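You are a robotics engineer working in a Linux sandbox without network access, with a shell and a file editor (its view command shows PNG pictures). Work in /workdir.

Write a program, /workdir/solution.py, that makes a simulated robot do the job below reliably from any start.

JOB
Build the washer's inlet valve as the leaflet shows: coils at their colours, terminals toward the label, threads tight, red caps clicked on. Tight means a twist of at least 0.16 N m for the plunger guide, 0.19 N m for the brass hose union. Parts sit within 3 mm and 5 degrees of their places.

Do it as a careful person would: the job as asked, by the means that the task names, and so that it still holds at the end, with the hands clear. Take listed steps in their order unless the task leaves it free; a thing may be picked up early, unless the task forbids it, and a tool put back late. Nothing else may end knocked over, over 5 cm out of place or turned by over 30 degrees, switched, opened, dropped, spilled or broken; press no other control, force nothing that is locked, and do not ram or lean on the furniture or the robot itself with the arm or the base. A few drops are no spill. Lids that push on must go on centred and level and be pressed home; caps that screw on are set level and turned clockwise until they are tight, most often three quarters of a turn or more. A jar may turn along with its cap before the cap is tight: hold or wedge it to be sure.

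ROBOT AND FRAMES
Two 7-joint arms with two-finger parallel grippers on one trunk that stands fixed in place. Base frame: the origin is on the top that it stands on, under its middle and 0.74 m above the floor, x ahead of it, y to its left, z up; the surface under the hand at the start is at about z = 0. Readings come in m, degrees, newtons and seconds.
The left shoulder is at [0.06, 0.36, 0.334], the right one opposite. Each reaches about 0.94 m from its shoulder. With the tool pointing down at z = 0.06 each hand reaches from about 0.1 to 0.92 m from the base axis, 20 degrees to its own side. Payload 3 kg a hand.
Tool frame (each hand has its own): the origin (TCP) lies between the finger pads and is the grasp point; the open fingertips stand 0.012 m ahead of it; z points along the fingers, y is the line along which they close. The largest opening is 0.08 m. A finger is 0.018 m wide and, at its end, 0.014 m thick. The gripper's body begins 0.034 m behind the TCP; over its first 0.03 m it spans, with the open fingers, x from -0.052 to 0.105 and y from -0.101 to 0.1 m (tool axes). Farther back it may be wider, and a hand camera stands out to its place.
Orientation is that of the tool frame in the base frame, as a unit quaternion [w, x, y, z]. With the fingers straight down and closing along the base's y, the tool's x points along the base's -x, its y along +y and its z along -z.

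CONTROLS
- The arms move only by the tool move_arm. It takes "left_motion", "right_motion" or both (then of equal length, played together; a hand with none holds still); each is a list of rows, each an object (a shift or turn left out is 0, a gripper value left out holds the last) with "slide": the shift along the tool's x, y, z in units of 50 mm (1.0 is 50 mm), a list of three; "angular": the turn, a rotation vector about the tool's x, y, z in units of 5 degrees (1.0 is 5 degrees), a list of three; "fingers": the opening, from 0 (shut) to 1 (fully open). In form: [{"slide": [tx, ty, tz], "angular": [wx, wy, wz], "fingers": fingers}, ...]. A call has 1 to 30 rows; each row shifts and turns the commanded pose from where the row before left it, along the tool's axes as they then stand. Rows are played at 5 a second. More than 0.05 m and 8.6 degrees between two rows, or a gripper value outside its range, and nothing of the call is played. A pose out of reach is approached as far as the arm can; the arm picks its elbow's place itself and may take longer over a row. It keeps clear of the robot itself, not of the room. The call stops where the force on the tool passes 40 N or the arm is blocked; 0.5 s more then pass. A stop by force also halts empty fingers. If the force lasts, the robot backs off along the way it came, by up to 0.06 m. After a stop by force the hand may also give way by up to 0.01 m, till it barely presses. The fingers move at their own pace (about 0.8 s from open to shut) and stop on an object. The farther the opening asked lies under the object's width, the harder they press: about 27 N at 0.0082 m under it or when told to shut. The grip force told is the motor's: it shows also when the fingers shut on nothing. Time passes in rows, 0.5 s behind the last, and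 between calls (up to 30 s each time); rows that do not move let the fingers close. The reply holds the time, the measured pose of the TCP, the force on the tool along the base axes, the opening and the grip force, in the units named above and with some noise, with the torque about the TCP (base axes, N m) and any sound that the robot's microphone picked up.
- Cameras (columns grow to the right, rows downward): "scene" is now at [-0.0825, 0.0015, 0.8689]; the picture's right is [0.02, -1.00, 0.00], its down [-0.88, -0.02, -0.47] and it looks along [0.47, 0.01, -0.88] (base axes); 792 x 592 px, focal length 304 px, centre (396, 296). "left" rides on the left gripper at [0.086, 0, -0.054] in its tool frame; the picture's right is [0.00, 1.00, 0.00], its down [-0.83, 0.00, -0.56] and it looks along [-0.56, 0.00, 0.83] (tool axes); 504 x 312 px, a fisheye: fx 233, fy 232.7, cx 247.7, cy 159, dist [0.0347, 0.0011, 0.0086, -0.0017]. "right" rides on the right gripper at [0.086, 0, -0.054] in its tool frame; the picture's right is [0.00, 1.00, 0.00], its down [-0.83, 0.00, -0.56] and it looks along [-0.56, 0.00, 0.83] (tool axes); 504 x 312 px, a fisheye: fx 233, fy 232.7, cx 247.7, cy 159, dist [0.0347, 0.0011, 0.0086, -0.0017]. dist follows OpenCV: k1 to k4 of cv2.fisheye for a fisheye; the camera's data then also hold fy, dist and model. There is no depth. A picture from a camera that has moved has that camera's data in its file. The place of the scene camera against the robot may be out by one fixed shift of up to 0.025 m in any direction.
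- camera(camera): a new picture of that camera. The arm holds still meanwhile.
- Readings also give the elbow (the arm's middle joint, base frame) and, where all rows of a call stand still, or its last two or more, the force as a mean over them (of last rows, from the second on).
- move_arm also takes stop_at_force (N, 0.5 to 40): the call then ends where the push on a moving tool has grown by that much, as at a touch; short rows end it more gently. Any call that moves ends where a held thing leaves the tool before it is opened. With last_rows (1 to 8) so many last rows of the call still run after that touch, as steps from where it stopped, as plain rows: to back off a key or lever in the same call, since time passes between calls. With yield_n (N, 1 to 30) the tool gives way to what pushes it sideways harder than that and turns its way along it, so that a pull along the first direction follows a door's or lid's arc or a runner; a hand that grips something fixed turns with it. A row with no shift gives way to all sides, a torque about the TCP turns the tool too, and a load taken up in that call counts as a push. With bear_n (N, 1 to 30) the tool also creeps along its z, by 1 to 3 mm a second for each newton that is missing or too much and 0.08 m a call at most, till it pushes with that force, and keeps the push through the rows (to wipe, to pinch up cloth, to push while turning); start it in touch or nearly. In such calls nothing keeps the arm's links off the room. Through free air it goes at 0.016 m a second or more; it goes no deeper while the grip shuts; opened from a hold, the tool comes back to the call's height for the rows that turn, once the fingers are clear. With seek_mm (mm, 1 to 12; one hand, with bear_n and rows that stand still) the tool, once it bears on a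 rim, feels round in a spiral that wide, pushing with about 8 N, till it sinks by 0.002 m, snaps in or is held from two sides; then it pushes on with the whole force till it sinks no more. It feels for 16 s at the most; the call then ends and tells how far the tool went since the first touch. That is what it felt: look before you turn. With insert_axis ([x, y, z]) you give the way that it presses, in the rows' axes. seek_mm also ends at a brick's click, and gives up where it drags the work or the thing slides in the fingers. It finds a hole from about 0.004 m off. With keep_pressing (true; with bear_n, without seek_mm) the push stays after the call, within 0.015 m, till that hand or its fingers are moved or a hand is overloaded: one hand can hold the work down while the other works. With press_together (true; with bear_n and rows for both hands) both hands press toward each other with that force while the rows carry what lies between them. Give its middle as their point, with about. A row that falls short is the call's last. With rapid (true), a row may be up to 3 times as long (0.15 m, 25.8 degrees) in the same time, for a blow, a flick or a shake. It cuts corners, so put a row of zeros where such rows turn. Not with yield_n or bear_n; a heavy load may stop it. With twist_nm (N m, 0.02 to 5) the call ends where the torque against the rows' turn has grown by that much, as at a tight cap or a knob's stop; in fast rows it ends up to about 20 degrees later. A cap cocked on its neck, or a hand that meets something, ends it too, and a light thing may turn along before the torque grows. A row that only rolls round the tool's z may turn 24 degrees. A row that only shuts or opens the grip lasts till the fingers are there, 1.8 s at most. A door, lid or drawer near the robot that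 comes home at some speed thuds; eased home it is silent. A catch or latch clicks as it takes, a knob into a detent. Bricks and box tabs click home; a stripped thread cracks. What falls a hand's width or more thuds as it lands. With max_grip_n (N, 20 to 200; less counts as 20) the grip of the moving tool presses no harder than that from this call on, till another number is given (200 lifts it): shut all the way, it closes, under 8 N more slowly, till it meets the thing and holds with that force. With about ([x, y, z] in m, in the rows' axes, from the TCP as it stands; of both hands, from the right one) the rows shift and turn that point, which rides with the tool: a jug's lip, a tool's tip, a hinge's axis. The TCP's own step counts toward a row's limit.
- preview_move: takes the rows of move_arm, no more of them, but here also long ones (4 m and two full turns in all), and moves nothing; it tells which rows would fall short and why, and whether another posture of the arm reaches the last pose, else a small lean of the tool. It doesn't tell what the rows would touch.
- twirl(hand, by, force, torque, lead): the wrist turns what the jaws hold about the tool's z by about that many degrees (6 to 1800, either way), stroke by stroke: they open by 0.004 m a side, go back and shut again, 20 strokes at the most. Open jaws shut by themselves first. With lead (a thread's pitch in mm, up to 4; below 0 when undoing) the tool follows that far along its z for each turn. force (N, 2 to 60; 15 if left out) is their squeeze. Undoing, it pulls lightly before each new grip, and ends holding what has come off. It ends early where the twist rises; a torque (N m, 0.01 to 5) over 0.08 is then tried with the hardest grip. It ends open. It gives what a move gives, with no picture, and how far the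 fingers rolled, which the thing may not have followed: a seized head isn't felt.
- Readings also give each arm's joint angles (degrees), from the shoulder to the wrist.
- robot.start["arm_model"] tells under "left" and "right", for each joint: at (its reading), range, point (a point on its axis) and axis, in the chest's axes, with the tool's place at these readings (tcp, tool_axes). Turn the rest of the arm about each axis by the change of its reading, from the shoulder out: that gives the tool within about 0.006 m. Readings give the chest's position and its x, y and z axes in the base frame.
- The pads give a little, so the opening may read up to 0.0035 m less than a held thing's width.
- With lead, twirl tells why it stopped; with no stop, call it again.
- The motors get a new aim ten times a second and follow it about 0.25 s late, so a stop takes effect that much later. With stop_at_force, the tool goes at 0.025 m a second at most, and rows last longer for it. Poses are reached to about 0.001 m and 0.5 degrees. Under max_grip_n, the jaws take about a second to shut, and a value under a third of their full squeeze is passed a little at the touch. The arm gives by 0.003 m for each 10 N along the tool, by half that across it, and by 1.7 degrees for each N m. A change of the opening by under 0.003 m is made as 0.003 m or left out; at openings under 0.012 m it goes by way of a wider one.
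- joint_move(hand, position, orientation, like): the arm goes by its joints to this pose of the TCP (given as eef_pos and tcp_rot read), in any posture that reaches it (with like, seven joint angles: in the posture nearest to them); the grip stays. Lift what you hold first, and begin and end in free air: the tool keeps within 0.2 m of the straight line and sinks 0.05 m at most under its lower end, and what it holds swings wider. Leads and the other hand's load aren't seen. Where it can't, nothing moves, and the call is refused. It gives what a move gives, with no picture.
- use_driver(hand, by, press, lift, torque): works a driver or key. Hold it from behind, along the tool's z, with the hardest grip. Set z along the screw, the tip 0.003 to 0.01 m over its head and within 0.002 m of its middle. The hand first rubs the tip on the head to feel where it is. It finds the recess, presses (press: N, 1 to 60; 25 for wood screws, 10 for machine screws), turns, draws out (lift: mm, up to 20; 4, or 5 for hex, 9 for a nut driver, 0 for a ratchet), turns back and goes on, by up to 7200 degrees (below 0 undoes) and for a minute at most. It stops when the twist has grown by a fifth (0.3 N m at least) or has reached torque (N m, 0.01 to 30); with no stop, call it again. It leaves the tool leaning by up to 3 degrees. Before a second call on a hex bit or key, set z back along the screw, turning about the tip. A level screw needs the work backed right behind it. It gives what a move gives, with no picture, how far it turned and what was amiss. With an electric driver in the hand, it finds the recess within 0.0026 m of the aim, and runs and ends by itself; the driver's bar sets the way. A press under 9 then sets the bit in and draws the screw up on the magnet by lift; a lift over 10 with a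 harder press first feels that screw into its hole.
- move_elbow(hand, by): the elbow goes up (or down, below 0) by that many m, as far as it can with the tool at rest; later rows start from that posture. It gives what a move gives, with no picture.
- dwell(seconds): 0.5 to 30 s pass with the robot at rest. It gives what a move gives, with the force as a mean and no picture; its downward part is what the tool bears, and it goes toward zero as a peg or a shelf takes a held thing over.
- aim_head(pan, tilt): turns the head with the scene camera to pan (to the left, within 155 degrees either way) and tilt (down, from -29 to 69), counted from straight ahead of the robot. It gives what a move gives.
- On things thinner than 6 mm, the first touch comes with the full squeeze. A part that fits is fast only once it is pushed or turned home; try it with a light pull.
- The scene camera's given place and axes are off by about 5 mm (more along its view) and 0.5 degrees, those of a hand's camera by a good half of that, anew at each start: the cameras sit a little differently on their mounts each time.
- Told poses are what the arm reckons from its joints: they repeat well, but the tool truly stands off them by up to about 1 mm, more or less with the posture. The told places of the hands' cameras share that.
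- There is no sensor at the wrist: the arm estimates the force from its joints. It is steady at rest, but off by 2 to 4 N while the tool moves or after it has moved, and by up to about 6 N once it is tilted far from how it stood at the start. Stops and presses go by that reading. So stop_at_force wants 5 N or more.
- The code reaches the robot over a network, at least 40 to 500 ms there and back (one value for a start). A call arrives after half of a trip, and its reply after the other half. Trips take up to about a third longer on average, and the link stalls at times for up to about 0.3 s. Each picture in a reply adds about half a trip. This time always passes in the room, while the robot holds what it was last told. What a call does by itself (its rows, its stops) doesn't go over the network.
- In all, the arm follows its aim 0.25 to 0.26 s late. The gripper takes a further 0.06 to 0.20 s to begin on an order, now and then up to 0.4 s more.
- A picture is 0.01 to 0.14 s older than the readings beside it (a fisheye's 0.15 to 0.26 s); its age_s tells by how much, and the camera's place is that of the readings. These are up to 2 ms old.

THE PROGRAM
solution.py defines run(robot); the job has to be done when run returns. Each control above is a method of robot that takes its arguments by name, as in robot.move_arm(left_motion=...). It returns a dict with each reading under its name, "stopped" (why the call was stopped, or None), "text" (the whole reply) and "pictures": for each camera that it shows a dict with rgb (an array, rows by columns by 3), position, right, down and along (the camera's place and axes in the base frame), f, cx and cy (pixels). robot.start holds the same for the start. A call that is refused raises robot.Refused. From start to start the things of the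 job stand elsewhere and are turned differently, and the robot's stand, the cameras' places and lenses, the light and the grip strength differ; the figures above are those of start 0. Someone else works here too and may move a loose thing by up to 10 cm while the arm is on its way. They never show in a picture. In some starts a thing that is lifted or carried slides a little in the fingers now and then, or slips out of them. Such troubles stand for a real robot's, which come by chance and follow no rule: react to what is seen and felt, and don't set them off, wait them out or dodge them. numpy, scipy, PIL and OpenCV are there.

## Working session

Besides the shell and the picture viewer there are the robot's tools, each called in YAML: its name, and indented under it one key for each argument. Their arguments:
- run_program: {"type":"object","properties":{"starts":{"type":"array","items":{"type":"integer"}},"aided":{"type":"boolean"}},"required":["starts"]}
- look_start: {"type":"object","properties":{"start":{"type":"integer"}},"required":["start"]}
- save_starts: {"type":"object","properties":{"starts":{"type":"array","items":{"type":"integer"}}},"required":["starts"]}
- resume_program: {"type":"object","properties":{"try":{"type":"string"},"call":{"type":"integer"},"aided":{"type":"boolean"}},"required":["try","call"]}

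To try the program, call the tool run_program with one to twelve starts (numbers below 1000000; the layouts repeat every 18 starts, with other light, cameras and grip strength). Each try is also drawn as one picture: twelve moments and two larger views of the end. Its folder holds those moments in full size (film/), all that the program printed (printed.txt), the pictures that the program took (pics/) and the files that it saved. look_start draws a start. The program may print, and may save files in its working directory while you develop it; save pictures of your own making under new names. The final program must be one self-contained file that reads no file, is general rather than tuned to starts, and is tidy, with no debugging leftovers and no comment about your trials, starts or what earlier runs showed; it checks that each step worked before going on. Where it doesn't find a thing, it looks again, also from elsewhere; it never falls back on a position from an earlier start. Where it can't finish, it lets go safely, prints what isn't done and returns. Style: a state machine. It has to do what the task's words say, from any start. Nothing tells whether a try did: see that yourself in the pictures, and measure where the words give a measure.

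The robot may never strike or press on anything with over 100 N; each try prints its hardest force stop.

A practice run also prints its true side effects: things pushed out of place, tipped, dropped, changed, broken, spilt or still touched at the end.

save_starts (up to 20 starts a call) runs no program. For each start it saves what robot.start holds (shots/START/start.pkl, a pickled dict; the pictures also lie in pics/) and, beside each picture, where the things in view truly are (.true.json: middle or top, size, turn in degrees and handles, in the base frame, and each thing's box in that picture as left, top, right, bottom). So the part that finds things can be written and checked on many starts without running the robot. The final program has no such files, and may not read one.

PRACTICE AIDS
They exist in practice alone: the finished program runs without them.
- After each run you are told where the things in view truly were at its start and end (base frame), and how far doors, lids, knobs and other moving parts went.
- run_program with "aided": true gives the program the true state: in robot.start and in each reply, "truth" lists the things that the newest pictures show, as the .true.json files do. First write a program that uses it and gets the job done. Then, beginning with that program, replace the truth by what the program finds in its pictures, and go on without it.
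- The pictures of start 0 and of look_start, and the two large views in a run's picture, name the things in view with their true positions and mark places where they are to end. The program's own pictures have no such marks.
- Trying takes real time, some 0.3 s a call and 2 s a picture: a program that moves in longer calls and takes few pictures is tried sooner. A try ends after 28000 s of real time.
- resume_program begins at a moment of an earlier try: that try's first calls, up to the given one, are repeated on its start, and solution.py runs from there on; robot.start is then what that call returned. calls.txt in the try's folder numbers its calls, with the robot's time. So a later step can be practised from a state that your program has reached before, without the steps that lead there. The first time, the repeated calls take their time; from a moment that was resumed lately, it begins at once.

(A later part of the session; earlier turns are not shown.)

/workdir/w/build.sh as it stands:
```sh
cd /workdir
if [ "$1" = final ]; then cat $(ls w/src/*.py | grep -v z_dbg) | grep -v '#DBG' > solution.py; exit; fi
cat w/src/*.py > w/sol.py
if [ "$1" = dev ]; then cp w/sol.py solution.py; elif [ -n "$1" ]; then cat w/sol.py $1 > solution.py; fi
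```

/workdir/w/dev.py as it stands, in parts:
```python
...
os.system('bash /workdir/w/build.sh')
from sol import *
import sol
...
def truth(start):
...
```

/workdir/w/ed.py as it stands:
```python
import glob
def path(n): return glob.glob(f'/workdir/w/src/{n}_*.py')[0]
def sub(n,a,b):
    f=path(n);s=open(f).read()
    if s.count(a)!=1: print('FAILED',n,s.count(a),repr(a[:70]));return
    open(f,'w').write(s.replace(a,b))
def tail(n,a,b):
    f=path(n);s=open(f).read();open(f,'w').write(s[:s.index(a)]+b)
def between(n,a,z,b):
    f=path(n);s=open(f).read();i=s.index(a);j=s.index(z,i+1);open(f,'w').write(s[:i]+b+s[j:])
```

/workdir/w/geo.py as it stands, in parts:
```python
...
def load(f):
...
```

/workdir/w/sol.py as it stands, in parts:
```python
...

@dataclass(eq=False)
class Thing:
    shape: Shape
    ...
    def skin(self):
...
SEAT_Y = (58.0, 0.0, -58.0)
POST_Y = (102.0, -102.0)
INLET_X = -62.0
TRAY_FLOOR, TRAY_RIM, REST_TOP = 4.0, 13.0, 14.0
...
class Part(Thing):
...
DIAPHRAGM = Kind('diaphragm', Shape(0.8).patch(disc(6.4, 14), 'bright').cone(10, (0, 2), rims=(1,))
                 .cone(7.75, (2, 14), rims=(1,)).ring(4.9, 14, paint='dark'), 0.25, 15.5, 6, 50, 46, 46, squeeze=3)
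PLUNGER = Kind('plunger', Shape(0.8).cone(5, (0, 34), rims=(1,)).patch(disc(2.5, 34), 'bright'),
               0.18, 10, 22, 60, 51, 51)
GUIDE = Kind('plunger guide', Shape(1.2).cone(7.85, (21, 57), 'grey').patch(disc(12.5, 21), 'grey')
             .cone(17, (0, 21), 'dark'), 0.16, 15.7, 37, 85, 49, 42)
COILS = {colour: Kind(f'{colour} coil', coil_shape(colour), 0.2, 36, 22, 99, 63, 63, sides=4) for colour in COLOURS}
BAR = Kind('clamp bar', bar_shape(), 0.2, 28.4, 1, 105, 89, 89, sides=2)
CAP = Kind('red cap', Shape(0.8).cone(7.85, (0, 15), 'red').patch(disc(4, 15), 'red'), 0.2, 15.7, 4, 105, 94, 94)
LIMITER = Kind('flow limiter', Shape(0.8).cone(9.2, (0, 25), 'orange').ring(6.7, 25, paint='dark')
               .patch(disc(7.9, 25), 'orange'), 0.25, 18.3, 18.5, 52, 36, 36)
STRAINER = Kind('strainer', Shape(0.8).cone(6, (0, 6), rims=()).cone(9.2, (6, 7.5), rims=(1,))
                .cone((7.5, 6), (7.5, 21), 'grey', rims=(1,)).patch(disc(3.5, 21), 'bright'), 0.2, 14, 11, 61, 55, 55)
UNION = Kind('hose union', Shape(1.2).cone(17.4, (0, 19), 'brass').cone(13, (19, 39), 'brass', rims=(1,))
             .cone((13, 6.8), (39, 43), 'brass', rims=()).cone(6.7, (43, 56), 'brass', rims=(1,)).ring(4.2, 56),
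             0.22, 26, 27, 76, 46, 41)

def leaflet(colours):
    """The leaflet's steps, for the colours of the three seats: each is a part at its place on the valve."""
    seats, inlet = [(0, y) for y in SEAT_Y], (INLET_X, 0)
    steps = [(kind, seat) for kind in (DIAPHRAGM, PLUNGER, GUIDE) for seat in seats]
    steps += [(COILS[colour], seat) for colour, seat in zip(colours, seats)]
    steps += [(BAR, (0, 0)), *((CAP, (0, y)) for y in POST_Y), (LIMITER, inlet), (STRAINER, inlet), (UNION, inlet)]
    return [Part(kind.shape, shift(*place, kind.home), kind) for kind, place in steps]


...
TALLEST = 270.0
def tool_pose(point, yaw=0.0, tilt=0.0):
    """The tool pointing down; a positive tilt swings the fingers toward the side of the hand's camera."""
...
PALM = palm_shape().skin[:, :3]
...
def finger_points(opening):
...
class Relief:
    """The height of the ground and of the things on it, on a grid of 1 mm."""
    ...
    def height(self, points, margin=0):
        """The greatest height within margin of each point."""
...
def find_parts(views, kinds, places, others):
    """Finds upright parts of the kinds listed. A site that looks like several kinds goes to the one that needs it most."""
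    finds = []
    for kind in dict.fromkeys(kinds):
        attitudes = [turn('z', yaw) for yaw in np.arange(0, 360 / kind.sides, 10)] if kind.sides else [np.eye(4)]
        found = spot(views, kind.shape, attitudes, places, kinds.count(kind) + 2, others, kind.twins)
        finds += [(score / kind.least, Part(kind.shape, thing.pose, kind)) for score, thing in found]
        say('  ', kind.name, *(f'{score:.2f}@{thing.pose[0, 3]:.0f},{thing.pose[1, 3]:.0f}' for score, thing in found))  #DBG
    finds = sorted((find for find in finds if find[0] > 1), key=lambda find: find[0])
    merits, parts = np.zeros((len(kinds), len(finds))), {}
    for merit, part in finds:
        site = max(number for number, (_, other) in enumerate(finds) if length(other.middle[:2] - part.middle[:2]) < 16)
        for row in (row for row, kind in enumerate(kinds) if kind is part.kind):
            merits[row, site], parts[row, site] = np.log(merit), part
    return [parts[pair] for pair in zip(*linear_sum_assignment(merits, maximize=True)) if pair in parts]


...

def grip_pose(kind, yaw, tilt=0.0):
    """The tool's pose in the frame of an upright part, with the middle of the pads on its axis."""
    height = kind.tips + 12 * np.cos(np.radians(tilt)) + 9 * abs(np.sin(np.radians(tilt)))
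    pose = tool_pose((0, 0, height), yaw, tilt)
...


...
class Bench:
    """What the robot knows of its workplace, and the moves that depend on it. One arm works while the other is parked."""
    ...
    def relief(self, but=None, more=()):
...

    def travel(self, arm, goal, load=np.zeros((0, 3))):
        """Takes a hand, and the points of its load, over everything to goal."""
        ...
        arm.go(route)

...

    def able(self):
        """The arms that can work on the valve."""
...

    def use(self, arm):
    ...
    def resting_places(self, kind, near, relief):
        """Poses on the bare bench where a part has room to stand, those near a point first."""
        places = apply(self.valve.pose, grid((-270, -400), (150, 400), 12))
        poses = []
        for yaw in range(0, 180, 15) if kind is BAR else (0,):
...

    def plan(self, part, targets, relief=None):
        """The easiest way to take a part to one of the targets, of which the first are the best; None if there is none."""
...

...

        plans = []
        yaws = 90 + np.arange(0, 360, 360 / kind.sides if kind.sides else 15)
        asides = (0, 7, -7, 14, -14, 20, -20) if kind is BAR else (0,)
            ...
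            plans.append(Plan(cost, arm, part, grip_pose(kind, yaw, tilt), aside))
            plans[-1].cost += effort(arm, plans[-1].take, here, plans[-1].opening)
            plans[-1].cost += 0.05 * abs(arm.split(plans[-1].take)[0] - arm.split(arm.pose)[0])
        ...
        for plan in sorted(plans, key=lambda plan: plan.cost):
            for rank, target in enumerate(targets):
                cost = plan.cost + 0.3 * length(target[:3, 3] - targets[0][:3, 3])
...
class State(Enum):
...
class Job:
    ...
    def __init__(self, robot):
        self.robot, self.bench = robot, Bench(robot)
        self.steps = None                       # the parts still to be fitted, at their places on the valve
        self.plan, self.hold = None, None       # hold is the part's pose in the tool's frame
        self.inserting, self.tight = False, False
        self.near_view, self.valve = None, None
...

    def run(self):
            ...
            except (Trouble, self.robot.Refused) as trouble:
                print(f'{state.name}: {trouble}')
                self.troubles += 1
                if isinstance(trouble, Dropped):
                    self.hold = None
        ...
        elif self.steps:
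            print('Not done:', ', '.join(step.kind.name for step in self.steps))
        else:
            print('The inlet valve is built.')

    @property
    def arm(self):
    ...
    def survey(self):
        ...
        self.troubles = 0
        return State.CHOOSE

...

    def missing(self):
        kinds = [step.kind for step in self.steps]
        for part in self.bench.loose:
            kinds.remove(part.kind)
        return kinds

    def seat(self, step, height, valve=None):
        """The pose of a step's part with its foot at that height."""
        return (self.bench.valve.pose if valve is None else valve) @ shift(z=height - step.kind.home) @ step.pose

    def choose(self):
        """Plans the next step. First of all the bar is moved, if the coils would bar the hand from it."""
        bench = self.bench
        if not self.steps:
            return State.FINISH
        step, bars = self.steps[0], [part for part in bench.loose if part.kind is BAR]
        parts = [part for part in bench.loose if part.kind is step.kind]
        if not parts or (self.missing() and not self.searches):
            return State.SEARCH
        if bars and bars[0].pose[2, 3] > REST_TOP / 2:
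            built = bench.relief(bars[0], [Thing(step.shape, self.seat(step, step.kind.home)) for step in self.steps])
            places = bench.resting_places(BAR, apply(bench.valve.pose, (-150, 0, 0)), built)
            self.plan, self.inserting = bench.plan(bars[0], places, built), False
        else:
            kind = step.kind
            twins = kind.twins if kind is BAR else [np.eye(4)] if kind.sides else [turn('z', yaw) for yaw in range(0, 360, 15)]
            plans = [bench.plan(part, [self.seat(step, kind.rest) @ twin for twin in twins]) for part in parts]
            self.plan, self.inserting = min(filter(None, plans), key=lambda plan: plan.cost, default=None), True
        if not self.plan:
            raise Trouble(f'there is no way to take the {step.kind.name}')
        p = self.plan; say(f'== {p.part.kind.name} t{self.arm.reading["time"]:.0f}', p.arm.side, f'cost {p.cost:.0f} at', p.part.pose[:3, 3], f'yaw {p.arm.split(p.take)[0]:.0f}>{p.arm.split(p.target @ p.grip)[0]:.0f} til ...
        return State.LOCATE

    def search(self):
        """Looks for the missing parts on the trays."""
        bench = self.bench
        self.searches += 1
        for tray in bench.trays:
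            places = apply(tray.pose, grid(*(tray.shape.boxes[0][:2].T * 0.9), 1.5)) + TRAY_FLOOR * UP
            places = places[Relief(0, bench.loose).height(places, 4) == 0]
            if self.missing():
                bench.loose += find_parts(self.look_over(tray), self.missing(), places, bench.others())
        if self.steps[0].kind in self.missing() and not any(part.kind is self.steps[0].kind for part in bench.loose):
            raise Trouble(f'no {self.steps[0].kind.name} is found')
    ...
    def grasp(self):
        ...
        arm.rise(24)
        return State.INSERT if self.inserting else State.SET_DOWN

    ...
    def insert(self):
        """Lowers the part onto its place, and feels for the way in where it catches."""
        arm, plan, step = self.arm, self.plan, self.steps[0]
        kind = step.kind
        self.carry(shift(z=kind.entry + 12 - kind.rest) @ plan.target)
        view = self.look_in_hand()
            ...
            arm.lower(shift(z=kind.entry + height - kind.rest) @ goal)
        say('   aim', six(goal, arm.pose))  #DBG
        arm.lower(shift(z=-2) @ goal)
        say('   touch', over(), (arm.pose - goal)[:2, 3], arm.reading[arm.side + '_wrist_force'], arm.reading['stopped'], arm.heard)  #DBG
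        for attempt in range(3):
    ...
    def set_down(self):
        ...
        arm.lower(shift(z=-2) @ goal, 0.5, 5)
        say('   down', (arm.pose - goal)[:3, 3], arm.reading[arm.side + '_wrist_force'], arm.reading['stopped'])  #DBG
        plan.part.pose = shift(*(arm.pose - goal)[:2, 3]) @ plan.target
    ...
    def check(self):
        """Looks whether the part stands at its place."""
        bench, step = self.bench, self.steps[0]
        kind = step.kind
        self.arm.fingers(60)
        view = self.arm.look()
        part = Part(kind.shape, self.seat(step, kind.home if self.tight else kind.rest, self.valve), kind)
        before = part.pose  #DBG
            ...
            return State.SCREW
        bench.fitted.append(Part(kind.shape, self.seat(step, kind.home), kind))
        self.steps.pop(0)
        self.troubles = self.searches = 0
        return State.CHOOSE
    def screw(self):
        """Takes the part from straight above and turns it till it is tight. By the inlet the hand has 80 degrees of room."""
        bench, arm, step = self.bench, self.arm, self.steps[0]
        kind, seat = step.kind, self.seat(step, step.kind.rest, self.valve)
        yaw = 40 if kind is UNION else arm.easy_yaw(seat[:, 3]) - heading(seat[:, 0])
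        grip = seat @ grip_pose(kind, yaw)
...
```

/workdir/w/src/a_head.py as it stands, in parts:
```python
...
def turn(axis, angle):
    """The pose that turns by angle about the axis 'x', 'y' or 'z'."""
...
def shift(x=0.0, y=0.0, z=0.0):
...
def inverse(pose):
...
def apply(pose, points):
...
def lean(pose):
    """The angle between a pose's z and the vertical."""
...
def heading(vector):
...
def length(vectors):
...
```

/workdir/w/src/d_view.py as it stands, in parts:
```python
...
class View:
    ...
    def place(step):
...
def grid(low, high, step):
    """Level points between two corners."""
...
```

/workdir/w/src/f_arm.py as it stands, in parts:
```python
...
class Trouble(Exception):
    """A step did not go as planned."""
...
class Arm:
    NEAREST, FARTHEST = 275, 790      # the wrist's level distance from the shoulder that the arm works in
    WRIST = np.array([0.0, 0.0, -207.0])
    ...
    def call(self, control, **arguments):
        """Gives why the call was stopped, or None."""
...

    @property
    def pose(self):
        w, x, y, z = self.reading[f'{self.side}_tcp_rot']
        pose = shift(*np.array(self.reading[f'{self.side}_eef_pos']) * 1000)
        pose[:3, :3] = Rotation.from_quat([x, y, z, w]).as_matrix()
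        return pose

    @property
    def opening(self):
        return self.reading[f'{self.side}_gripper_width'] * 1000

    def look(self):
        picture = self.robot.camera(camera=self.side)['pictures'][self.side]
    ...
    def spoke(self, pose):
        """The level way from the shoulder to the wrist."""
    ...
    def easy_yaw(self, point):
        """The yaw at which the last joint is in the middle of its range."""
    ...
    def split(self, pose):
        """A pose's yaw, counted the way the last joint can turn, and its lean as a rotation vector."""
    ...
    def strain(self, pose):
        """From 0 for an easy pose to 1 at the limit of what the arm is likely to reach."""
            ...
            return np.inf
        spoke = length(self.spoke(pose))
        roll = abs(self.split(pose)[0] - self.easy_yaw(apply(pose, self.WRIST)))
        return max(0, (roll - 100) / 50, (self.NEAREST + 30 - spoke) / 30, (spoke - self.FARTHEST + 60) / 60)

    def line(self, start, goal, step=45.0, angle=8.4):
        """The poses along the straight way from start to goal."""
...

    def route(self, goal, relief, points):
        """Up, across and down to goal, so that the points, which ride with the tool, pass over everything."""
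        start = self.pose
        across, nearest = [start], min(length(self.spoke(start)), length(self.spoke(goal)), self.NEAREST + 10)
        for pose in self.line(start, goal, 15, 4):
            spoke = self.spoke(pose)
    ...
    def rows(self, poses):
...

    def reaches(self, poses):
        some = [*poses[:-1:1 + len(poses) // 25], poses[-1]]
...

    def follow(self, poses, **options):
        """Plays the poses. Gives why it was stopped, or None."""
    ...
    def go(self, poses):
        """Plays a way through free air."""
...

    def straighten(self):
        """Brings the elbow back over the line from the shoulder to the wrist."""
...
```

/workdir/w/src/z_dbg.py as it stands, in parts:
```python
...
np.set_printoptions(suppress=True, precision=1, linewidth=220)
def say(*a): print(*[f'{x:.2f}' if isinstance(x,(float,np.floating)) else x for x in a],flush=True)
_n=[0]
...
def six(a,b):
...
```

View /workdir/runs/025_start1/film.png

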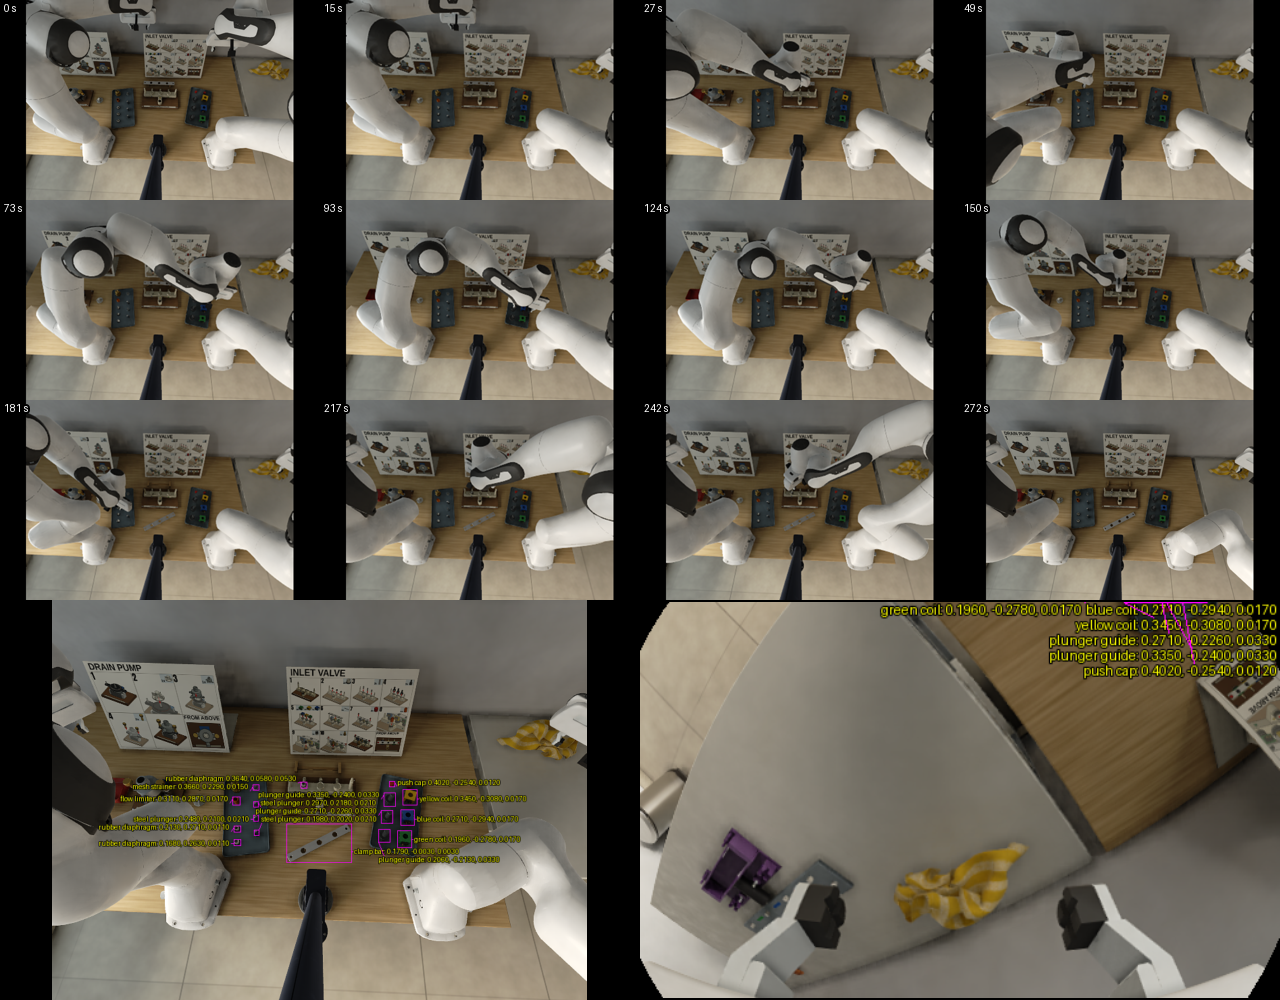

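```bash
cd /workdir; sed -n 98,122p runs/025_start1/calls.txt | tr '\n' ';'; cat > w/r_exp.py <<'E'

def run(robot):
    b=Bench(robot);R,L=b.arms
    print({k:v for k,v in robot.start.items() if 'joint' in k or 'elbow' in k})
    rel=Relief(70,[])
    H=np.vstack([PALM,finger_points(80)])
    for p,yaw in (((213,270,67),30),((213,270,67),165),((259,277,67),120),((168,263,67),150),((298,218,67),120)):
        rt=R.route(tool_pose(p,yaw),rel,H);some=[*rt[:-1:1+len(rt)//25],rt[-1]]
        r=robot.preview_move(right_motion=R.rows(some));print(p,yaw,len(some),r['text'][:700])
E
bash w/build.sh w/r_exp.py
```

```text
98 208.5 s move_arm;99 210.0 s joint_move;100 210.9 s move_arm;101 211.1 s preview_move;102 217.4 s move_arm;103 217.6 s camera;104 220.2 s preview_move;105 224.0 s move_arm;106 224.1 s camera;107 225.0 s preview_move;108 228.5 s move_arm;109 228.7 s camera;110 229.4 s preview_move;111 233.1 s move_arm;112 233.3 s camera;113 234.0 s preview_move;114 237.7 s move_arm;115 237.8 s camera;116 239.0 s preview_move;117 241.3 s move_arm;118 242.3 s preview_move;119 244.6 s move_arm;120 245.7 s preview_move;121 248.0 s move_arm;122 248.8 s preview_move;
```

resume_program:
  try: "025_start1"
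  call: 114

```text
start 1: the program ran to its end; ended at 239 s after 5 calls; force stops 0; side effects: none; picture: runs/026_start1/film.png
truly, at the start (base frame, m): rubber diaphragm middle [0.168, 0.264, 0.011], turned 99.0 degrees; steel plunger middle [0.199, 0.202, 0.021], turned 99.0 degrees; blue coil middle [0.271, -0.294, 0.017], turned -94.0 degrees; rubber diaphragm middle [0.213, 0.271, 0.011], turned 99.0 degrees; steel plunger middle [0.248, 0.21, 0.021], turned 99.0 degrees; yellow coil middle [0.345, -0.308, 0.017], turned -108.0 degrees; rubber diaphragm middle [0.259, 0.278, 0.011], turned 99.0 degrees; steel plunger middle [0.297, 0.218, 0.021], turned 99.0 degrees; green coil middle [0.196, -0.278, 0.017], turned -98.0 degrees; clamp bar middle [0.461, 0.012, 0.017], turned -90.0 degrees; flow limiter middle [0.311, 0.287, 0.017], turned 99.0 degrees; mesh strainer middle [0.366, 0.229, 0.015], turned 99.0 degrees; plunger guide middle [0.206, -0.213, 0.033], turned 78.0 degrees; plunger guide middle [0.271, -0.226, 0.033], turned 78.0 degrees; plunger guide middle [0.335, -0.24, 0.033], turned 78.0 degrees; push cap middle [0.402, -0.254, 0.012], turned 78.0 degrees
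truly, at the end (base frame, m): rubber diaphragm middle [0.168, 0.263, 0.011], turned 99.0 degrees; steel plunger middle [0.198, 0.202, 0.021], turned 99.0 degrees; blue coil middle [0.271, -0.294, 0.017], turned -94.0 degrees; rubber diaphragm middle [0.213, 0.271, 0.011], turned 99.0 degrees; steel plunger middle [0.248, 0.21, 0.021], turned 99.0 degrees; yellow coil middle [0.345, -0.308, 0.017], turned -108.0 degrees; rubber diaphragm middle [0.364, 0.058, 0.053], turned 100.0 degrees; steel plunger middle [0.297, 0.218, 0.021], turned 99.0 degrees; green coil middle [0.196, -0.278, 0.017], turned -98.0 degrees; clamp bar middle [0.179, -0.003, 0.003], turned -60.0 degrees; flow limiter middle [0.311, 0.287, 0.017], turned 99.0 degrees; mesh strainer middle [0.366, 0.229, 0.015], turned 99.0 degrees; plunger guide middle [0.206, -0.213, 0.033], turned 78.0 degrees; plunger guide middle [0.271, -0.226, 0.033], turned 78.0 degrees; plunger guide middle [0.335, -0.24, 0.033], turned 78.0 degrees; push cap middle [0.402, -0.254, 0.012], turned 78.0 degrees
{'left_joint angles': [-46.7, -30.5, 2.3, 149.4, 1.4, 61.3, -5.4], 'left_elbow': [0.0009, 0.293, 0.648], 'right_joint angles': [-30.6, 29.1, 77.9, 140.3, -44.3, 42.6, -143.8], 'right_elbow': [0.2459, -0.377, 0.6021], "right joints allow a turn about the tool's z of": [290.0, -80.0]}
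(213, 270, 67) 30 16 right hand would fall short: row 13, 14, 15, 16 (row 13: the arm would meet the robot's body; short by 0.014 m and 9.0 degrees; no clear posture reaches the last pose from here; it does with the tool turned by [4.0, 14.0, 0.0] degrees about the base axes)
(213, 270, 67) 165 17 right hand would fall short: row 13 (row 13: the arm would meet the other arm; short by 0.014 m and 3.0 degrees; no clear posture reaches the last pose from here; it does with the tool turned by [14.0, -4.0, 0.0] degrees about the base axes)
(259, 277, 67) 120 20 every row is in reach
(168, 263, 67) 150 18 right hand would fall short: row 12, 13, 14 (row 12: the arm would meet the other arm; short by 0.007 m and 2.0 degrees; no clear posture reaches the last pose from here; it does with the tool turned by [-8.0, 29.0, 0.0] degrees about the base axes)
(298, 218, 67) 120 20 every row is in reach
```

```bash
cd /workdir; cat > w/t14.py <<'E'
from dev import *
S={'L':np.array([60,360]),'R':np.array([60,-360])}
for s in range(18):
    out=[]
    for k,P in truth(s):
        d={n:length(P[:2,3]-v) for n,v in S.items()};n=min(d,key=d.get);far=max(d.values())
        if d[n]<255: out.append((d[n],f'{k[-5:]}:{n}{d[n]:.0f}@{heading(P[:2,3]-S[n]):.0f}'+('!' if far>780 else '')))
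    print(s,*[o[1] for o in sorted(out)])
st=pickle.load(open('shots/0/start.pkl','rb'));print(json.dumps(st['arm_model']['left'])[:1500])
E
python3 w/t14.py
```

```text
0  coil:R230@27 hragm:L235@-20
1 hragm:L144@-42  coil:R164@30 hragm:L177@-30 guide:R207@45 unger:L210@-49 hragm:L215@-22  coil:R227@17 unger:L241@-39 guide:R250@32
2 hragm:L158@-49 hragm:L192@-39 unger:L222@-57 guide:R225@24 hragm:L231@-32  coil:R232@7 unger:L254@-48
3 hragm:L190@-57 guide:R196@20  coil:R196@1 hragm:L225@-49 unger:L253@-64
4  coil:R172@42 hragm:L191@-33 guide:R222@55  coil:R226@27 hragm:L226@-25
5 hragm:L184@-41  coil:R189@25 guide:R212@43 hragm:L218@-32 unger:L247@-48
6 hragm:L209@-25 guide:R238@28  coil:R239@12 hragm:L251@-21
7 hragm:L158@-41 hragm:L195@-32 unger:L220@-51 guide:R222@31  coil:R227@14 hragm:L235@-26 unger:L255@-42
8  coil:R155@44 hragm:L174@-17 guide:R204@58  coil:R214@28 unger:L217@-34 hragm:L219@-15 guide:R241@44
9 hragm:L145@-49  coil:R167@28 hragm:L177@-37 guide:R192@48 unger:L212@-55 hragm:L214@-29  coil:R239@22 unger:L241@-45 guide:R245@38
10 hragm:L220@-3  coil:R233@51 unger:L253@-18
11 hragm:L191@-16 unger:L223@-33 hragm:L237@-16  coil:R251@26
12 hragm:L167@-39 hragm:L198@-28  coil:R229@19 hragm:L233@-20 unger:L233@-44 guide:R247@34
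13 hragm:L177@-23  coil:R218@17 hragm:L221@-19 unger:L224@-37 guide:R224@34
14 hragm:L149@-45  coil:R175@17 hragm:L179@-33 guide:R186@38 unger:L216@-51 hragm:L217@-25 unger:L244@-40 guide:R246@31  coil:R251@15
15 unger:R195@26 hragm:R228@43 unger:R237@19
16 unger:R179@16 hragm:R187@37 hragm:R226@31 unger:R228@13
17 hragm:L191@-28 guide:R193@31  coil:R198@11 hragm:L233@-23 unger:L246@-39
{"at": [19.4, 10.41, 4.4, 97.49, -0.81, 72.03, 23.94], "range": [[-164.0, 164.0], [-99.0, 99.0], [-164.0, 164.0], [6.0, 174.0], [-164.0, 164.0], [-33.0, 179.0], [-209.0, 119.0]], "point": [[0.06, 0.36, 0.0], [0.06, 0.36, 0.0], [0.1139, 0.341, 0.3108], [0.1881, 0.3082, 0.296], [0.5456, 0.1504, 0.2567], [0.5456, 0.1504, 0.2567], [0.6262, 0.1146, 0.1498]], "axis": [[0.0, 0.0, -1.0], [0.3321, 0.9432, 0.0], [-0.1704, 0.06, -0.9835], [0.4024, 0.9154, -0.0139], [-0.8696, 0.3869, 0.3068], [0.4064, 0.9137, -0.0004], [-0.0015, 0.0012, 1.0]], "slides": [false, false, false, false, false, false, false], "tcp": [0.6263, 0.1144, 0.0498], "tool_axes": [[-1.0, 0.0007, -0.0015], [0.0007, 1.0, -0.0012], [0.0015, -0.0012, -1.0]]}
```

```bash
cd /workdir; cat > w/r_exp.py <<'E'

def run(robot):
    b=Bench(robot);R,L=b.arms
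    rel=Relief(70,[]);H=np.vstack([PALM,finger_points(80)])
    def code(arm,g):
        if abs(arm.split(g)[0]-arm.easy_yaw(apply(g,arm.WRIST)))>158: return '.'
        rt=arm.route(g,rel,H);some=[*rt[:-1:1+len(rt)//8],rt[-3],rt[-1]]
        r=robot.preview_move(**{arm.side+'_motion':arm.rows(some)})['text']
        if 'every row' in r: return '#'
        c='o' if 'other arm' in r else 'b' if 'body' in r else 'j' if 'joint' in r else 's' if 'itself' in r else '?'
        if c not in seen: seen[c]=r
        if 'no clear posture' not in r:
            c=c.upper()
            if c not in seen: seen[c]=r
        return c
    seen={}
    def table(arm,p,tips,tilts):
        for tilt in tilts:
            print(f'   {arm.side} {p} tilt {tilt:2d}',''.join(code(arm,tool_pose((*p,tips+14),yaw,tilt)) for yaw in range(-180,180,30)))
    b.park(L);b.travel(R,tool_pose((380,0,290),90));R.straighten()
    for park,yaw in (((330,620,330),40),((170,780,360),70),((520,520,380),20)):
        b.travel(L,tool_pose(park,yaw));L.straighten();print('park',park,L.reading['left_joint angles'],R.reading['right_joint angles'])
        for p in ((168,263),(226,309)):
            table(R,p,10,(0,15,30))
        table(R,(171,252),26,(0,12))
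    b.park(R);b.travel(L,tool_pose((420,150,290),-60));L.straighten()
    for p in ((168,263),(226,309),(213,270)):
        table(L,p,10,(22,32,42,50))
    for k,v in seen.items(): print(k,v[:300])
E
bash w/build.sh w/r_exp.py
```

```text
(no output)
```

run_program:
  starts: [1]

```text
start 1: the program ran to its end; ended at 126 s after 418 calls; force stops 0; side effects: none; picture: runs/027_start1/film.png
truly, at the start (base frame, m): rubber diaphragm middle [0.168, 0.264, 0.011], turned 99.0 degrees; steel plunger middle [0.199, 0.202, 0.021], turned 99.0 degrees; blue coil middle [0.271, -0.294, 0.017], turned -94.0 degrees; rubber diaphragm middle [0.213, 0.271, 0.011], turned 99.0 degrees; steel plunger middle [0.248, 0.21, 0.021], turned 99.0 degrees; yellow coil middle [0.345, -0.308, 0.017], turned -108.0 degrees; rubber diaphragm middle [0.259, 0.278, 0.011], turned 99.0 degrees; steel plunger middle [0.297, 0.218, 0.021], turned 99.0 degrees; green coil middle [0.196, -0.278, 0.017], turned -98.0 degrees; clamp bar middle [0.461, 0.012, 0.017], turned -90.0 degrees; flow limiter middle [0.311, 0.287, 0.017], turned 99.0 degrees; mesh strainer middle [0.366, 0.229, 0.015], turned 99.0 degrees; plunger guide middle [0.206, -0.213, 0.033], turned 78.0 degrees; plunger guide middle [0.271, -0.226, 0.033], turned 78.0 degrees; plunger guide middle [0.335, -0.24, 0.033], turned 78.0 degrees; push cap middle [0.402, -0.254, 0.012], turned 78.0 degrees
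truly, at the end (base frame, m): rubber diaphragm middle [0.168, 0.264, 0.011], turned 99.0 degrees; steel plunger middle [0.199, 0.202, 0.021], turned 99.0 degrees; blue coil middle [0.271, -0.294, 0.017], turned -94.0 degrees; rubber diaphragm middle [0.213, 0.271, 0.011], turned 99.0 degrees; steel plunger middle [0.248, 0.21, 0.021], turned 99.0 degrees; yellow coil middle [0.345, -0.308, 0.017], turned -108.0 degrees; rubber diaphragm middle [0.259, 0.278, 0.011], turned 99.0 degrees; steel plunger middle [0.297, 0.218, 0.021], turned 99.0 degrees; green coil middle [0.196, -0.278, 0.017], turned -98.0 degrees; clamp bar middle [0.461, 0.012, 0.017], turned -90.0 degrees; flow limiter middle [0.311, 0.287, 0.017], turned 99.0 degrees; mesh strainer middle [0.366, 0.229, 0.015], turned 99.0 degrees; plunger guide middle [0.206, -0.213, 0.033], turned 78.0 degrees; plunger guide middle [0.271, -0.226, 0.033], turned 78.0 degrees; plunger guide middle [0.335, -0.24, 0.033], turned 78.0 degrees; push cap middle [0.402, -0.254, 0.012], turned 78.0 degrees
 oobb.bbbbooo
park (170, 780, 360) [-62.2, -21.2, -12.0, 136.4, -4.7, 64.7, -1.4] [28.8, -8.9, 19.2, 134.7, 3.8, 53.8, -44.3]
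   right (168, 263) tilt  0 oobb.oobbooo
   right (168, 263) tilt 15 oobb.bbboooo
   right (168, 263) tilt 30 obbb.bbooooo
   right (226, 309) tilt  0 Oobb.boOboOO
   right (226, 309) tilt 15 ooob.bbOoooo
   right (226, 309) tilt 30 oobb.##Ooooo
   right (171, 252) tilt  0 oobb.oobbooo
   right (171, 252) tilt 12 oobb.bbboooo
park (520, 520, 380) [-34.3, -12.8, 14.2, 125.5, 3.3, 66.9, -1.7] [28.8, -8.9, 19.2, 134.7, 3.8, 53.8, -44.3]
   right (168, 263) tilt  0 oobb.oobbooo
   right (168, 263) tilt 15 oobb.bbboooo
   right (168, 263) tilt 30 oobb.bbboooo
   right (226, 309) tilt  0 #obb.oo#oo##
   right (226, 309) tilt 15 oobb.bbOoooo
   right (226, 309) tilt 30 oobb.###oooo
   right (171, 252) tilt  0 oobb.ooboooo
   right (171, 252) tilt 12 oobb.bbbbooo
   left (168, 263) tilt 22 bjjjjjjjjj.j
   left (168, 263) tilt 32 jjjJbbjjjj.b
   left (168, 263) tilt 42 bjjB##Jbbjjb
   left (168, 263) tilt 50 jjbB##Bjbjjb
   left (226, 309) tilt 22 bjbjJbjBbjjj
   left (226, 309) tilt 32 bbbj####jjj.
   left (226, 309) tilt 42 bbjb####bjj.
   left (226, 309) tilt 50 bjjb####bjjj
   left (213, 270) tilt 22 jbjJ#b#Jbj.j
   left (213, 270) tilt 32 bjj#####bj.j
   left (213, 270) tilt 42 jjj#####bjjj
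   left (213, 270) tilt 50 jjj#####jjjj
o right hand would fall short: row 6, 7, 8, 9 (row 6: the arm would meet the other arm; short by 0.036 m and 10.0 degrees; no clear posture reaches the last pose from here; it does with the tool turned by [0.0, 30.0, 0.0] degrees about the base axes)
b right hand would fall short: row 6, 7, 8, 9 (row 6: the arm would meet the robot's body; short by 0.061 m and 27.0 degrees; no clear posture reaches the last pose from here)
O right hand would fall short: row 6 (row 6: the arm would meet the other arm; short by 0.023 m and 4.0 degrees; another posture of the arm reaches the last pose)
j left hand would fall short: row 5, 6, 7, 8, 9 (row 5: joint 2, 4 at its end (1 is at the shoulder); short by 0.057 m and 15.0 degrees; no clear posture reaches the last pose from here)
J left hand would fall short: row 6, 7 (row 6: joint 2, 4 at its end (1 is at the shoulder); short by 0.026 m and 4.0 degrees; another posture of the arm reaches the last pose)
B left hand would fall short: row 6, 7, 8, 9 (row 6: the arm would meet the robot's body; short by 0.008 m and 1.0 degrees; another posture of the arm reaches the last pose)
```

```bash
cd /workdir/w; python3 - <<'E'
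from ed import *
sub('f',"NEAREST, FARTHEST = 275, 790 ","NEAREST, FARTHEST = 255, 790 ")
between('f','''        spoke = length(self.spoke(pose))
        roll''','    def line(','''        wrist, spoke = apply(pose, self.WRIST), self.spoke(pose)
        mast = length(self.shoulder + spoke * np.clip(-self.shoulder @ spoke / (spoke @ spoke), 0, 1))
        neighbour = length(np.array([wrist[:2], pose[:2, 3]]) - self.shoulder * (1, -1)).min()
        return max(0, (abs(self.split(pose)[0] - self.easy_yaw(wrist)) - 100) / 50, (180 - mast) / 35, (235 - neighbour) / 40,
                   (self.NEAREST + 45 - length(spoke)) / 45, (length(spoke) - self.FARTHEST + 60) / 60)

''')
sub('f','''    def route(self, goal, relief, points):''','''    def route(self, start, goal, relief, points):''')
sub('f','''        start = self.pose
        across, nearest = [start], min(length(self.spoke(start)), length(self.spoke(goal)), self.NEAREST + 10)
''','''        across, nearest = [start], min(length(self.spoke(start)), length(self.spoke(goal)), self.NEAREST + 40)
''')
between('f','    def reaches(','    def follow(','''    def reaches(self, *routes):
        some = [pose for route in routes for pose in (*route[:-1:1 + len(route) // (25 // len(routes))], route[-1])]
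        reply = self.robot.preview_move(**{f'{self.side}_motion': self.rows(some)})
        say('   preview', len(some), reply['text'][:230]) if 'every row is in reach' not in reply else None  #DBG
        return 'every row is in reach' in reply

''')
tail('f','    def straighten(','''    @property
    def crooked(self):
        return abs(self.reading[f'{self.side}_joint angles'][2]) > 25

    def straighten(self):
        """Brings the elbow back over the line from the shoulder to the wrist. The hand has to be high in free air."""
        swing = heading(self.spoke(self.pose))
        self.call('joint_move', hand=self.side, position=list(self.reading[f'{self.side}_eef_pos']),
                  orientation=list(self.reading[f'{self.side}_tcp_rot']),
                  like=[-swing, 0, 0, 125, 0, 55, self.split(self.pose)[0] - swing])
        say('   straightened', self.reading[f'{self.side}_joint angles'])  #DBG
''')
sub('h','''def grip_pose(kind, yaw, tilt=0.0):''','''def grip_pose(kind, yaw, tilt=0.0, deeper=0.0):''')
sub('h','height = kind.tips + 12','height = kind.tips - deeper + 12')
sub('h','''@dataclass
class Plan:''','''def grips(kind, exact):
    """The ways to take an upright part, as a cost, the grip and the hand's offset before it shuts.

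    Only a square grip is exact enough to fit a part that is not round."""
    if not kind.sides:
        return [(2 * tilt, grip_pose(kind, yaw, tilt), 0) for yaw in range(0, 360, 15) for tilt in (0, 12, 22, 32, 40, 47)]
    yaws, asides = 90 + np.arange(0, 360, 360 / kind.sides), (0, 7, -7, 14, -14, 20, -20) if kind is BAR else (0,)
    ways = [(8 * tilt + 2 * abs(aside), grip_pose(kind, yaw, tilt), aside) for yaw in yaws for tilt in (0, 12) for aside in asides]
    if kind is not BAR and not exact:
        ways += [(2 * tilt - 3 * deeper, grip_pose(kind, yaw, tilt, deeper), 0)
                 for yaw in (0, 180) for tilt in (22, 32, 40, 47) for deeper in (0, 4, 8)]
    return ways


@dataclass
class Plan:''')
between('h','    def travel(','    def able(','''    def route(self, arm, start, goal, load=np.zeros((0, 3))):
        return arm.route(start, goal, self.relief(), np.vstack([PALM, finger_points(round(arm.opening)), load]))

    def straighten(self, arm):
        """Takes a hand high up and untwists its arm there."""
        high = shift(z=max(0, TALLEST + 70 - arm.pose[2, 3])) @ arm.pose
        arm.follow(arm.line(arm.pose, high))
        if arm.pose[2, 3] > TALLEST + 50:
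            arm.straighten()

    def travel(self, arm, goal, load=np.zeros((0, 3))):
        """Takes a hand, and the points of its load, over everything to goal."""
        if not arm.reaches(self.route(arm, arm.pose, goal, load)):
            if arm.crooked:
                self.straighten(arm)
            if not arm.reaches(self.route(arm, arm.pose, goal, load)):
                arm.barred.append(goal)
                raise Trouble(f'the {arm.side} hand does not reach there')
        arm.go(self.route(arm, arm.pose, goal, load))

    def rehearse(self, plan):
        """Whether the arm reaches both ends of a plan. An end that it does not reach is barred from later plans."""
        arm, ends = plan.arm, (plan.take, plan.target @ plan.grip)
        self.use(arm)
        load = apply(inverse(plan.grip), plan.part.shape.skin[:, :3])
        carry = self.route(arm, *ends, load)
        for _ in range(2):
            fetch = self.route(arm, arm.pose, ends[0])
            if arm.reaches(fetch, carry):
                return True
            if not arm.crooked:
                break
            self.straighten(arm)
        arm.barred.append(ends[arm.reaches(fetch)])
        return False

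    def park(self, arm):
        if length(arm.pose[:3, 3] - arm.parking[:3, 3]) > 20:
            self.travel(arm, arm.parking)
        if arm.crooked:
            arm.straighten()

''')
sub('h','''        places = apply(self.valve.pose, grid((-270, -400), (150, 400), 12))
''','''        places = np.array([place for place in apply(self.valve.pose, grid((-270, -400), (150, 400), 12))
                           if kind is BAR or min(arm.strain(tool_pose(place, 0)) for arm in self.able()) < 0.2])
''')
sub('h','''    def plan(self, part, targets, relief=None):''','''    def plan(self, part, targets, exact=False, relief=None):''')
between('h','''        yaws = 90 + np.arange(0, 360, 360 / kind.sides if''','''            plans[-1].cost += effort''','''        for arm, (cost, grip, aside) in itertools.product(self.able(), grips(kind, exact)):
            plans.append(Plan(cost + 25 * (arm is not self.arm), arm, part, grip, aside))
''')
sub('h','for rank, target in enumerate(targets):','for target in targets:')
sub('g','kinds.count(kind) + 2,','kinds.count(kind) + (1 if kind.sides else 6),')
sub('g',"for score, thing in found))  #DBG","for score, thing in found[:4]))  #DBG")
tail('c','def leaflet(','''def leaflet(colours):
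    """The leaflet's steps, for the colours of the three seats. Each step is a list of parts at their places on the valve."""
    seats, inlet = [(0, y) for y in SEAT_Y], (INLET_X, 0)
    steps = [[(kind, seat) for seat in seats] for kind in (DIAPHRAGM, PLUNGER, GUIDE)]
    steps += [[(COILS[colour], seat) for colour, seat in zip(colours, seats)], [(BAR, (0, 0))], [(CAP, (0, y)) for y in POST_Y]]
    steps += [[(kind, inlet)] for kind in (LIMITER, STRAINER, UNION)]
    return [[Part(kind.shape, shift(*place, kind.home), kind) for kind, place in step] for step in steps]
''')
sub('i','''        self.steps = None                       # the parts still to be fitted, at their places on the valve
''','''        self.steps, self.place = None, None     # what is still to be fitted, and the place that is worked at
''')
sub('i',"', '.join(step.kind.name for step in self.steps)","', '.join(place.kind.name for step in self.steps for place in step)")
between('i','    def missing(','    def search(','''    def missing(self):
        kinds = [place.kind for step in self.steps for place in step]
        for part in self.bench.loose:
            kinds.remove(part.kind)
        return kinds

    def seat(self, place, height, valve=None):
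        """The pose of a part at its place, with its foot at that height."""
        return (self.bench.valve.pose if valve is None else valve) @ shift(z=height - place.kind.home) @ place.pose

    def options(self):
        """Ways to go on, as pairs of a plan and the place that it leads to, if any.

        First of all the bar is put on the bench, for the coils would keep the hand from its rests. A part that can't be
        fitted as it is taken is put on the bench too."""
        bench, front = self.bench, apply(self.bench.valve.pose, (-150, 0, 0))
        for bar in (part for part in bench.loose if part.kind is BAR and part.pose[2, 3] > REST_TOP / 2):
            built = bench.relief(bar, [Thing(place.shape, self.seat(place, place.kind.home)) for step in self.steps for place in step])
            return [(bench.plan(bar, bench.resting_places(BAR, front, built), relief=built), None)]
        places = {place.kind: place for place in reversed(self.steps[0])}
        parts, options = [part for part in bench.loose if part.kind in places], []
        for part in parts:
            kind = part.kind
            twins = kind.twins if kind is BAR else [np.eye(4)] if kind.sides else [turn('z', yaw) for yaw in range(0, 360, 15)]
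            options.append((bench.plan(part, [self.seat(places[kind], kind.rest) @ twin for twin in twins], True), places[kind]))
        if any(plan for plan, _ in options):
            return options
        return [(bench.plan(part, bench.resting_places(part.kind, front, bench.relief(part))), None) for part in parts]

    def choose(self):
        if not self.steps:
            return State.FINISH
        names = ' or '.join({place.kind.name for place in self.steps[0]})
        if not any(part.kind is place.kind for part in self.bench.loose for place in self.steps[0]) or (self.missing() and not self.searches):
            return State.SEARCH
        for _ in range(20):
            options = [option for option in self.options() if option[0]]
            if not options:
                break
            self.plan, self.place = min(options, key=lambda option: option[0].cost)
            p = self.plan; say(f'== {p.part.kind.name} t{self.arm.reading["time"]:.0f}', p.arm.side, f'cost {p.cost:.0f} at', p.part.pose[:3, 3], f'yaw {p.arm.split(p.take)[0]:.0f}>{p.arm.split(p.target @ p.grip)[0]:.0f} tilt {180 - lean(p.take):.0f} aside {p.aside} to', p.target[:3, 3], 'q3', p.arm.reading[p.arm.side + '_joint angles'][2])  #DBG
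            if self.bench.rehearse(self.plan):
                return State.LOCATE
        raise Trouble(f'there is no way to take the {names}')

''')
between('i','''        if self.steps[0].kind in self.missing()''','''        return State.CHOOSE''','''        if not any(part.kind is place.kind for part in bench.loose for place in self.steps[0]):
            raise Trouble(f'no {self.steps[0][0].kind.name} is found')
''')
sub('i','State.INSERT if self.inserting else','State.INSERT if self.place else')
sub('i','self.inserting, self.tight = False, False','self.tight = False')
sub('i','''        arm, plan, step = self.arm, self.plan, self.steps[0]
        kind = step.kind
''','''        arm, plan, kind = self.arm, self.plan, self.place.kind
''')
sub('i','''        bench, step = self.bench, self.steps[0]
        kind = step.kind
''','''        bench, place, kind = self.bench, self.place, self.place.kind
''')
sub('i','self.seat(step, kind.home if self.tight','self.seat(place, kind.home if self.tight')
sub('i','''self.seat(step, kind.home), kind))
        self.steps.pop(0)
''','''self.seat(place, kind.home), kind))
        self.steps[0].remove(place)
        self.steps = [step for step in self.steps if step]
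''')
sub('i','''        bench, arm, step = self.bench, self.arm, self.steps[0]
        kind, seat = step.kind, self.seat(step, step.kind.rest, self.valve)
''','''        bench, arm, kind = self.bench, self.arm, self.place.kind
        seat = self.seat(self.place, kind.rest, self.valve)
''')
sub('i',"say('   aim', six(goal, arm.pose))","say('   aim', (arm.pose - goal)[:2, 3], six(goal, arm.pose)[3:])")
sub('i',"arm.reading[arm.side + '_wrist_force'], arm.reading['stopped'], arm.heard)","arm.reading[arm.side + '_wrist_force'], bool(arm.reading['stopped']), arm.heard)")
sub('i',"arm.reading[arm.side + '_wrist_force'], arm.reading['stopped'])","arm.reading[arm.side + '_wrist_force'], bool(arm.reading['stopped']))")
sub('i','''            print('The inlet valve is built.')
''','''            print('The inlet valve is built.')
        _real.close() if False else None  #DBG
''') if 0 else None
E
python3 - <<'E'
f='/workdir/w/src/z_dbg.py';s=open(f).read()
s=s.replace("def say(*a): print(*[f'{x:.2f}' if isinstance(x,(float,np.floating)) else x for x in a],flush=True)","""import os as _os
def say(*a):
    t=' '.join(f'{x:.2f}' if isinstance(x,(float,np.floating)) else str(x) for x in a)
    if _os.getcwd()=='/workdir' and _os.environ.get('DEV'): print(t)
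    else: open('log.txt','a').write(t+'\\n')""")
open(f,'w').write(s)
f='/workdir/w/dev.py';s=open(f).read();open(f,'w').write(s.replace("from sol import *","os.environ['DEV']='1'\nfrom sol import *",1))
E
python3 - <<'E'
import sys;sys.path.insert(0,'/workdir/w')
from ed import *
sub('i',"""                print(f'{state.name}: {trouble}')
""","""                print(f'{state.name}: {trouble}')
                say(f'!! {state.name}: {trouble}')  #DBG
""")
E
bash build.sh dev; cd ..; python3 -c "import solution"
```

```text
(no output)
```

run_program:
  starts: [1]

```text
start 1: the program ran to its end; ended at 320 s after 178 calls; force stops 0; side effects: none; picture: runs/028_start1/film.png
truly, at the start (base frame, m): rubber diaphragm middle [0.168, 0.264, 0.011], turned 99.0 degrees; steel plunger middle [0.199, 0.202, 0.021], turned 99.0 degrees; blue coil middle [0.271, -0.294, 0.017], turned -94.0 degrees; rubber diaphragm middle [0.213, 0.271, 0.011], turned 99.0 degrees; steel plunger middle [0.248, 0.21, 0.021], turned 99.0 degrees; yellow coil middle [0.345, -0.308, 0.017], turned -108.0 degrees; rubber diaphragm middle [0.259, 0.278, 0.011], turned 99.0 degrees; steel plunger middle [0.297, 0.218, 0.021], turned 99.0 degrees; green coil middle [0.196, -0.278, 0.017], turned -98.0 degrees; clamp bar middle [0.461, 0.012, 0.017], turned -90.0 degrees; flow limiter middle [0.311, 0.287, 0.017], turned 99.0 degrees; mesh strainer middle [0.366, 0.229, 0.015], turned 99.0 degrees; plunger guide middle [0.206, -0.213, 0.033], turned 78.0 degrees; plunger guide middle [0.271, -0.226, 0.033], turned 78.0 degrees; plunger guide middle [0.335, -0.24, 0.033], turned 78.0 degrees; push cap middle [0.402, -0.254, 0.012], turned 78.0 degrees
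truly, at the end (base frame, m): rubber diaphragm middle [0.168, 0.263, 0.011], turned 107.0 degrees; steel plunger middle [0.199, 0.202, 0.021], turned 99.0 degrees; blue coil middle [0.271, -0.294, 0.017], turned -94.0 degrees; rubber diaphragm middle [0.365, 0.0, 0.053], turned 73.0 degrees; steel plunger middle [0.248, 0.21, 0.021], turned 99.0 degrees; yellow coil middle [0.345, -0.308, 0.017], turned -108.0 degrees; rubber diaphragm middle [0.365, 0.058, 0.053], turned 102.0 degrees; steel plunger middle [0.297, 0.218, 0.021], turned 99.0 degrees; green coil middle [0.196, -0.278, 0.017], turned -98.0 degrees; clamp bar middle [0.177, 0.021, 0.003], turned -60.0 degrees; flow limiter middle [0.311, 0.287, 0.017], turned 99.0 degrees; mesh strainer middle [0.366, 0.229, 0.015], turned 99.0 degrees; plunger guide middle [0.206, -0.213, 0.033], turned 78.0 degrees; plunger guide middle [0.271, -0.226, 0.033], turned 78.0 degrees; plunger guide middle [0.335, -0.24, 0.033], turned 78.0 degrees; push cap middle [0.402, -0.254, 0.012], turned 78.0 degrees
CHOOSE: there is no way to take the diaphragm
SET_DOWN: the diaphragm is not seen in the fingers
Not done: diaphragm, plunger, plunger, plunger, plunger guide, plunger guide, plunger guide, blue coil, yellow coil, green coil, clamp bar, red cap, red cap, flow limiter, strainer, hose union
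```

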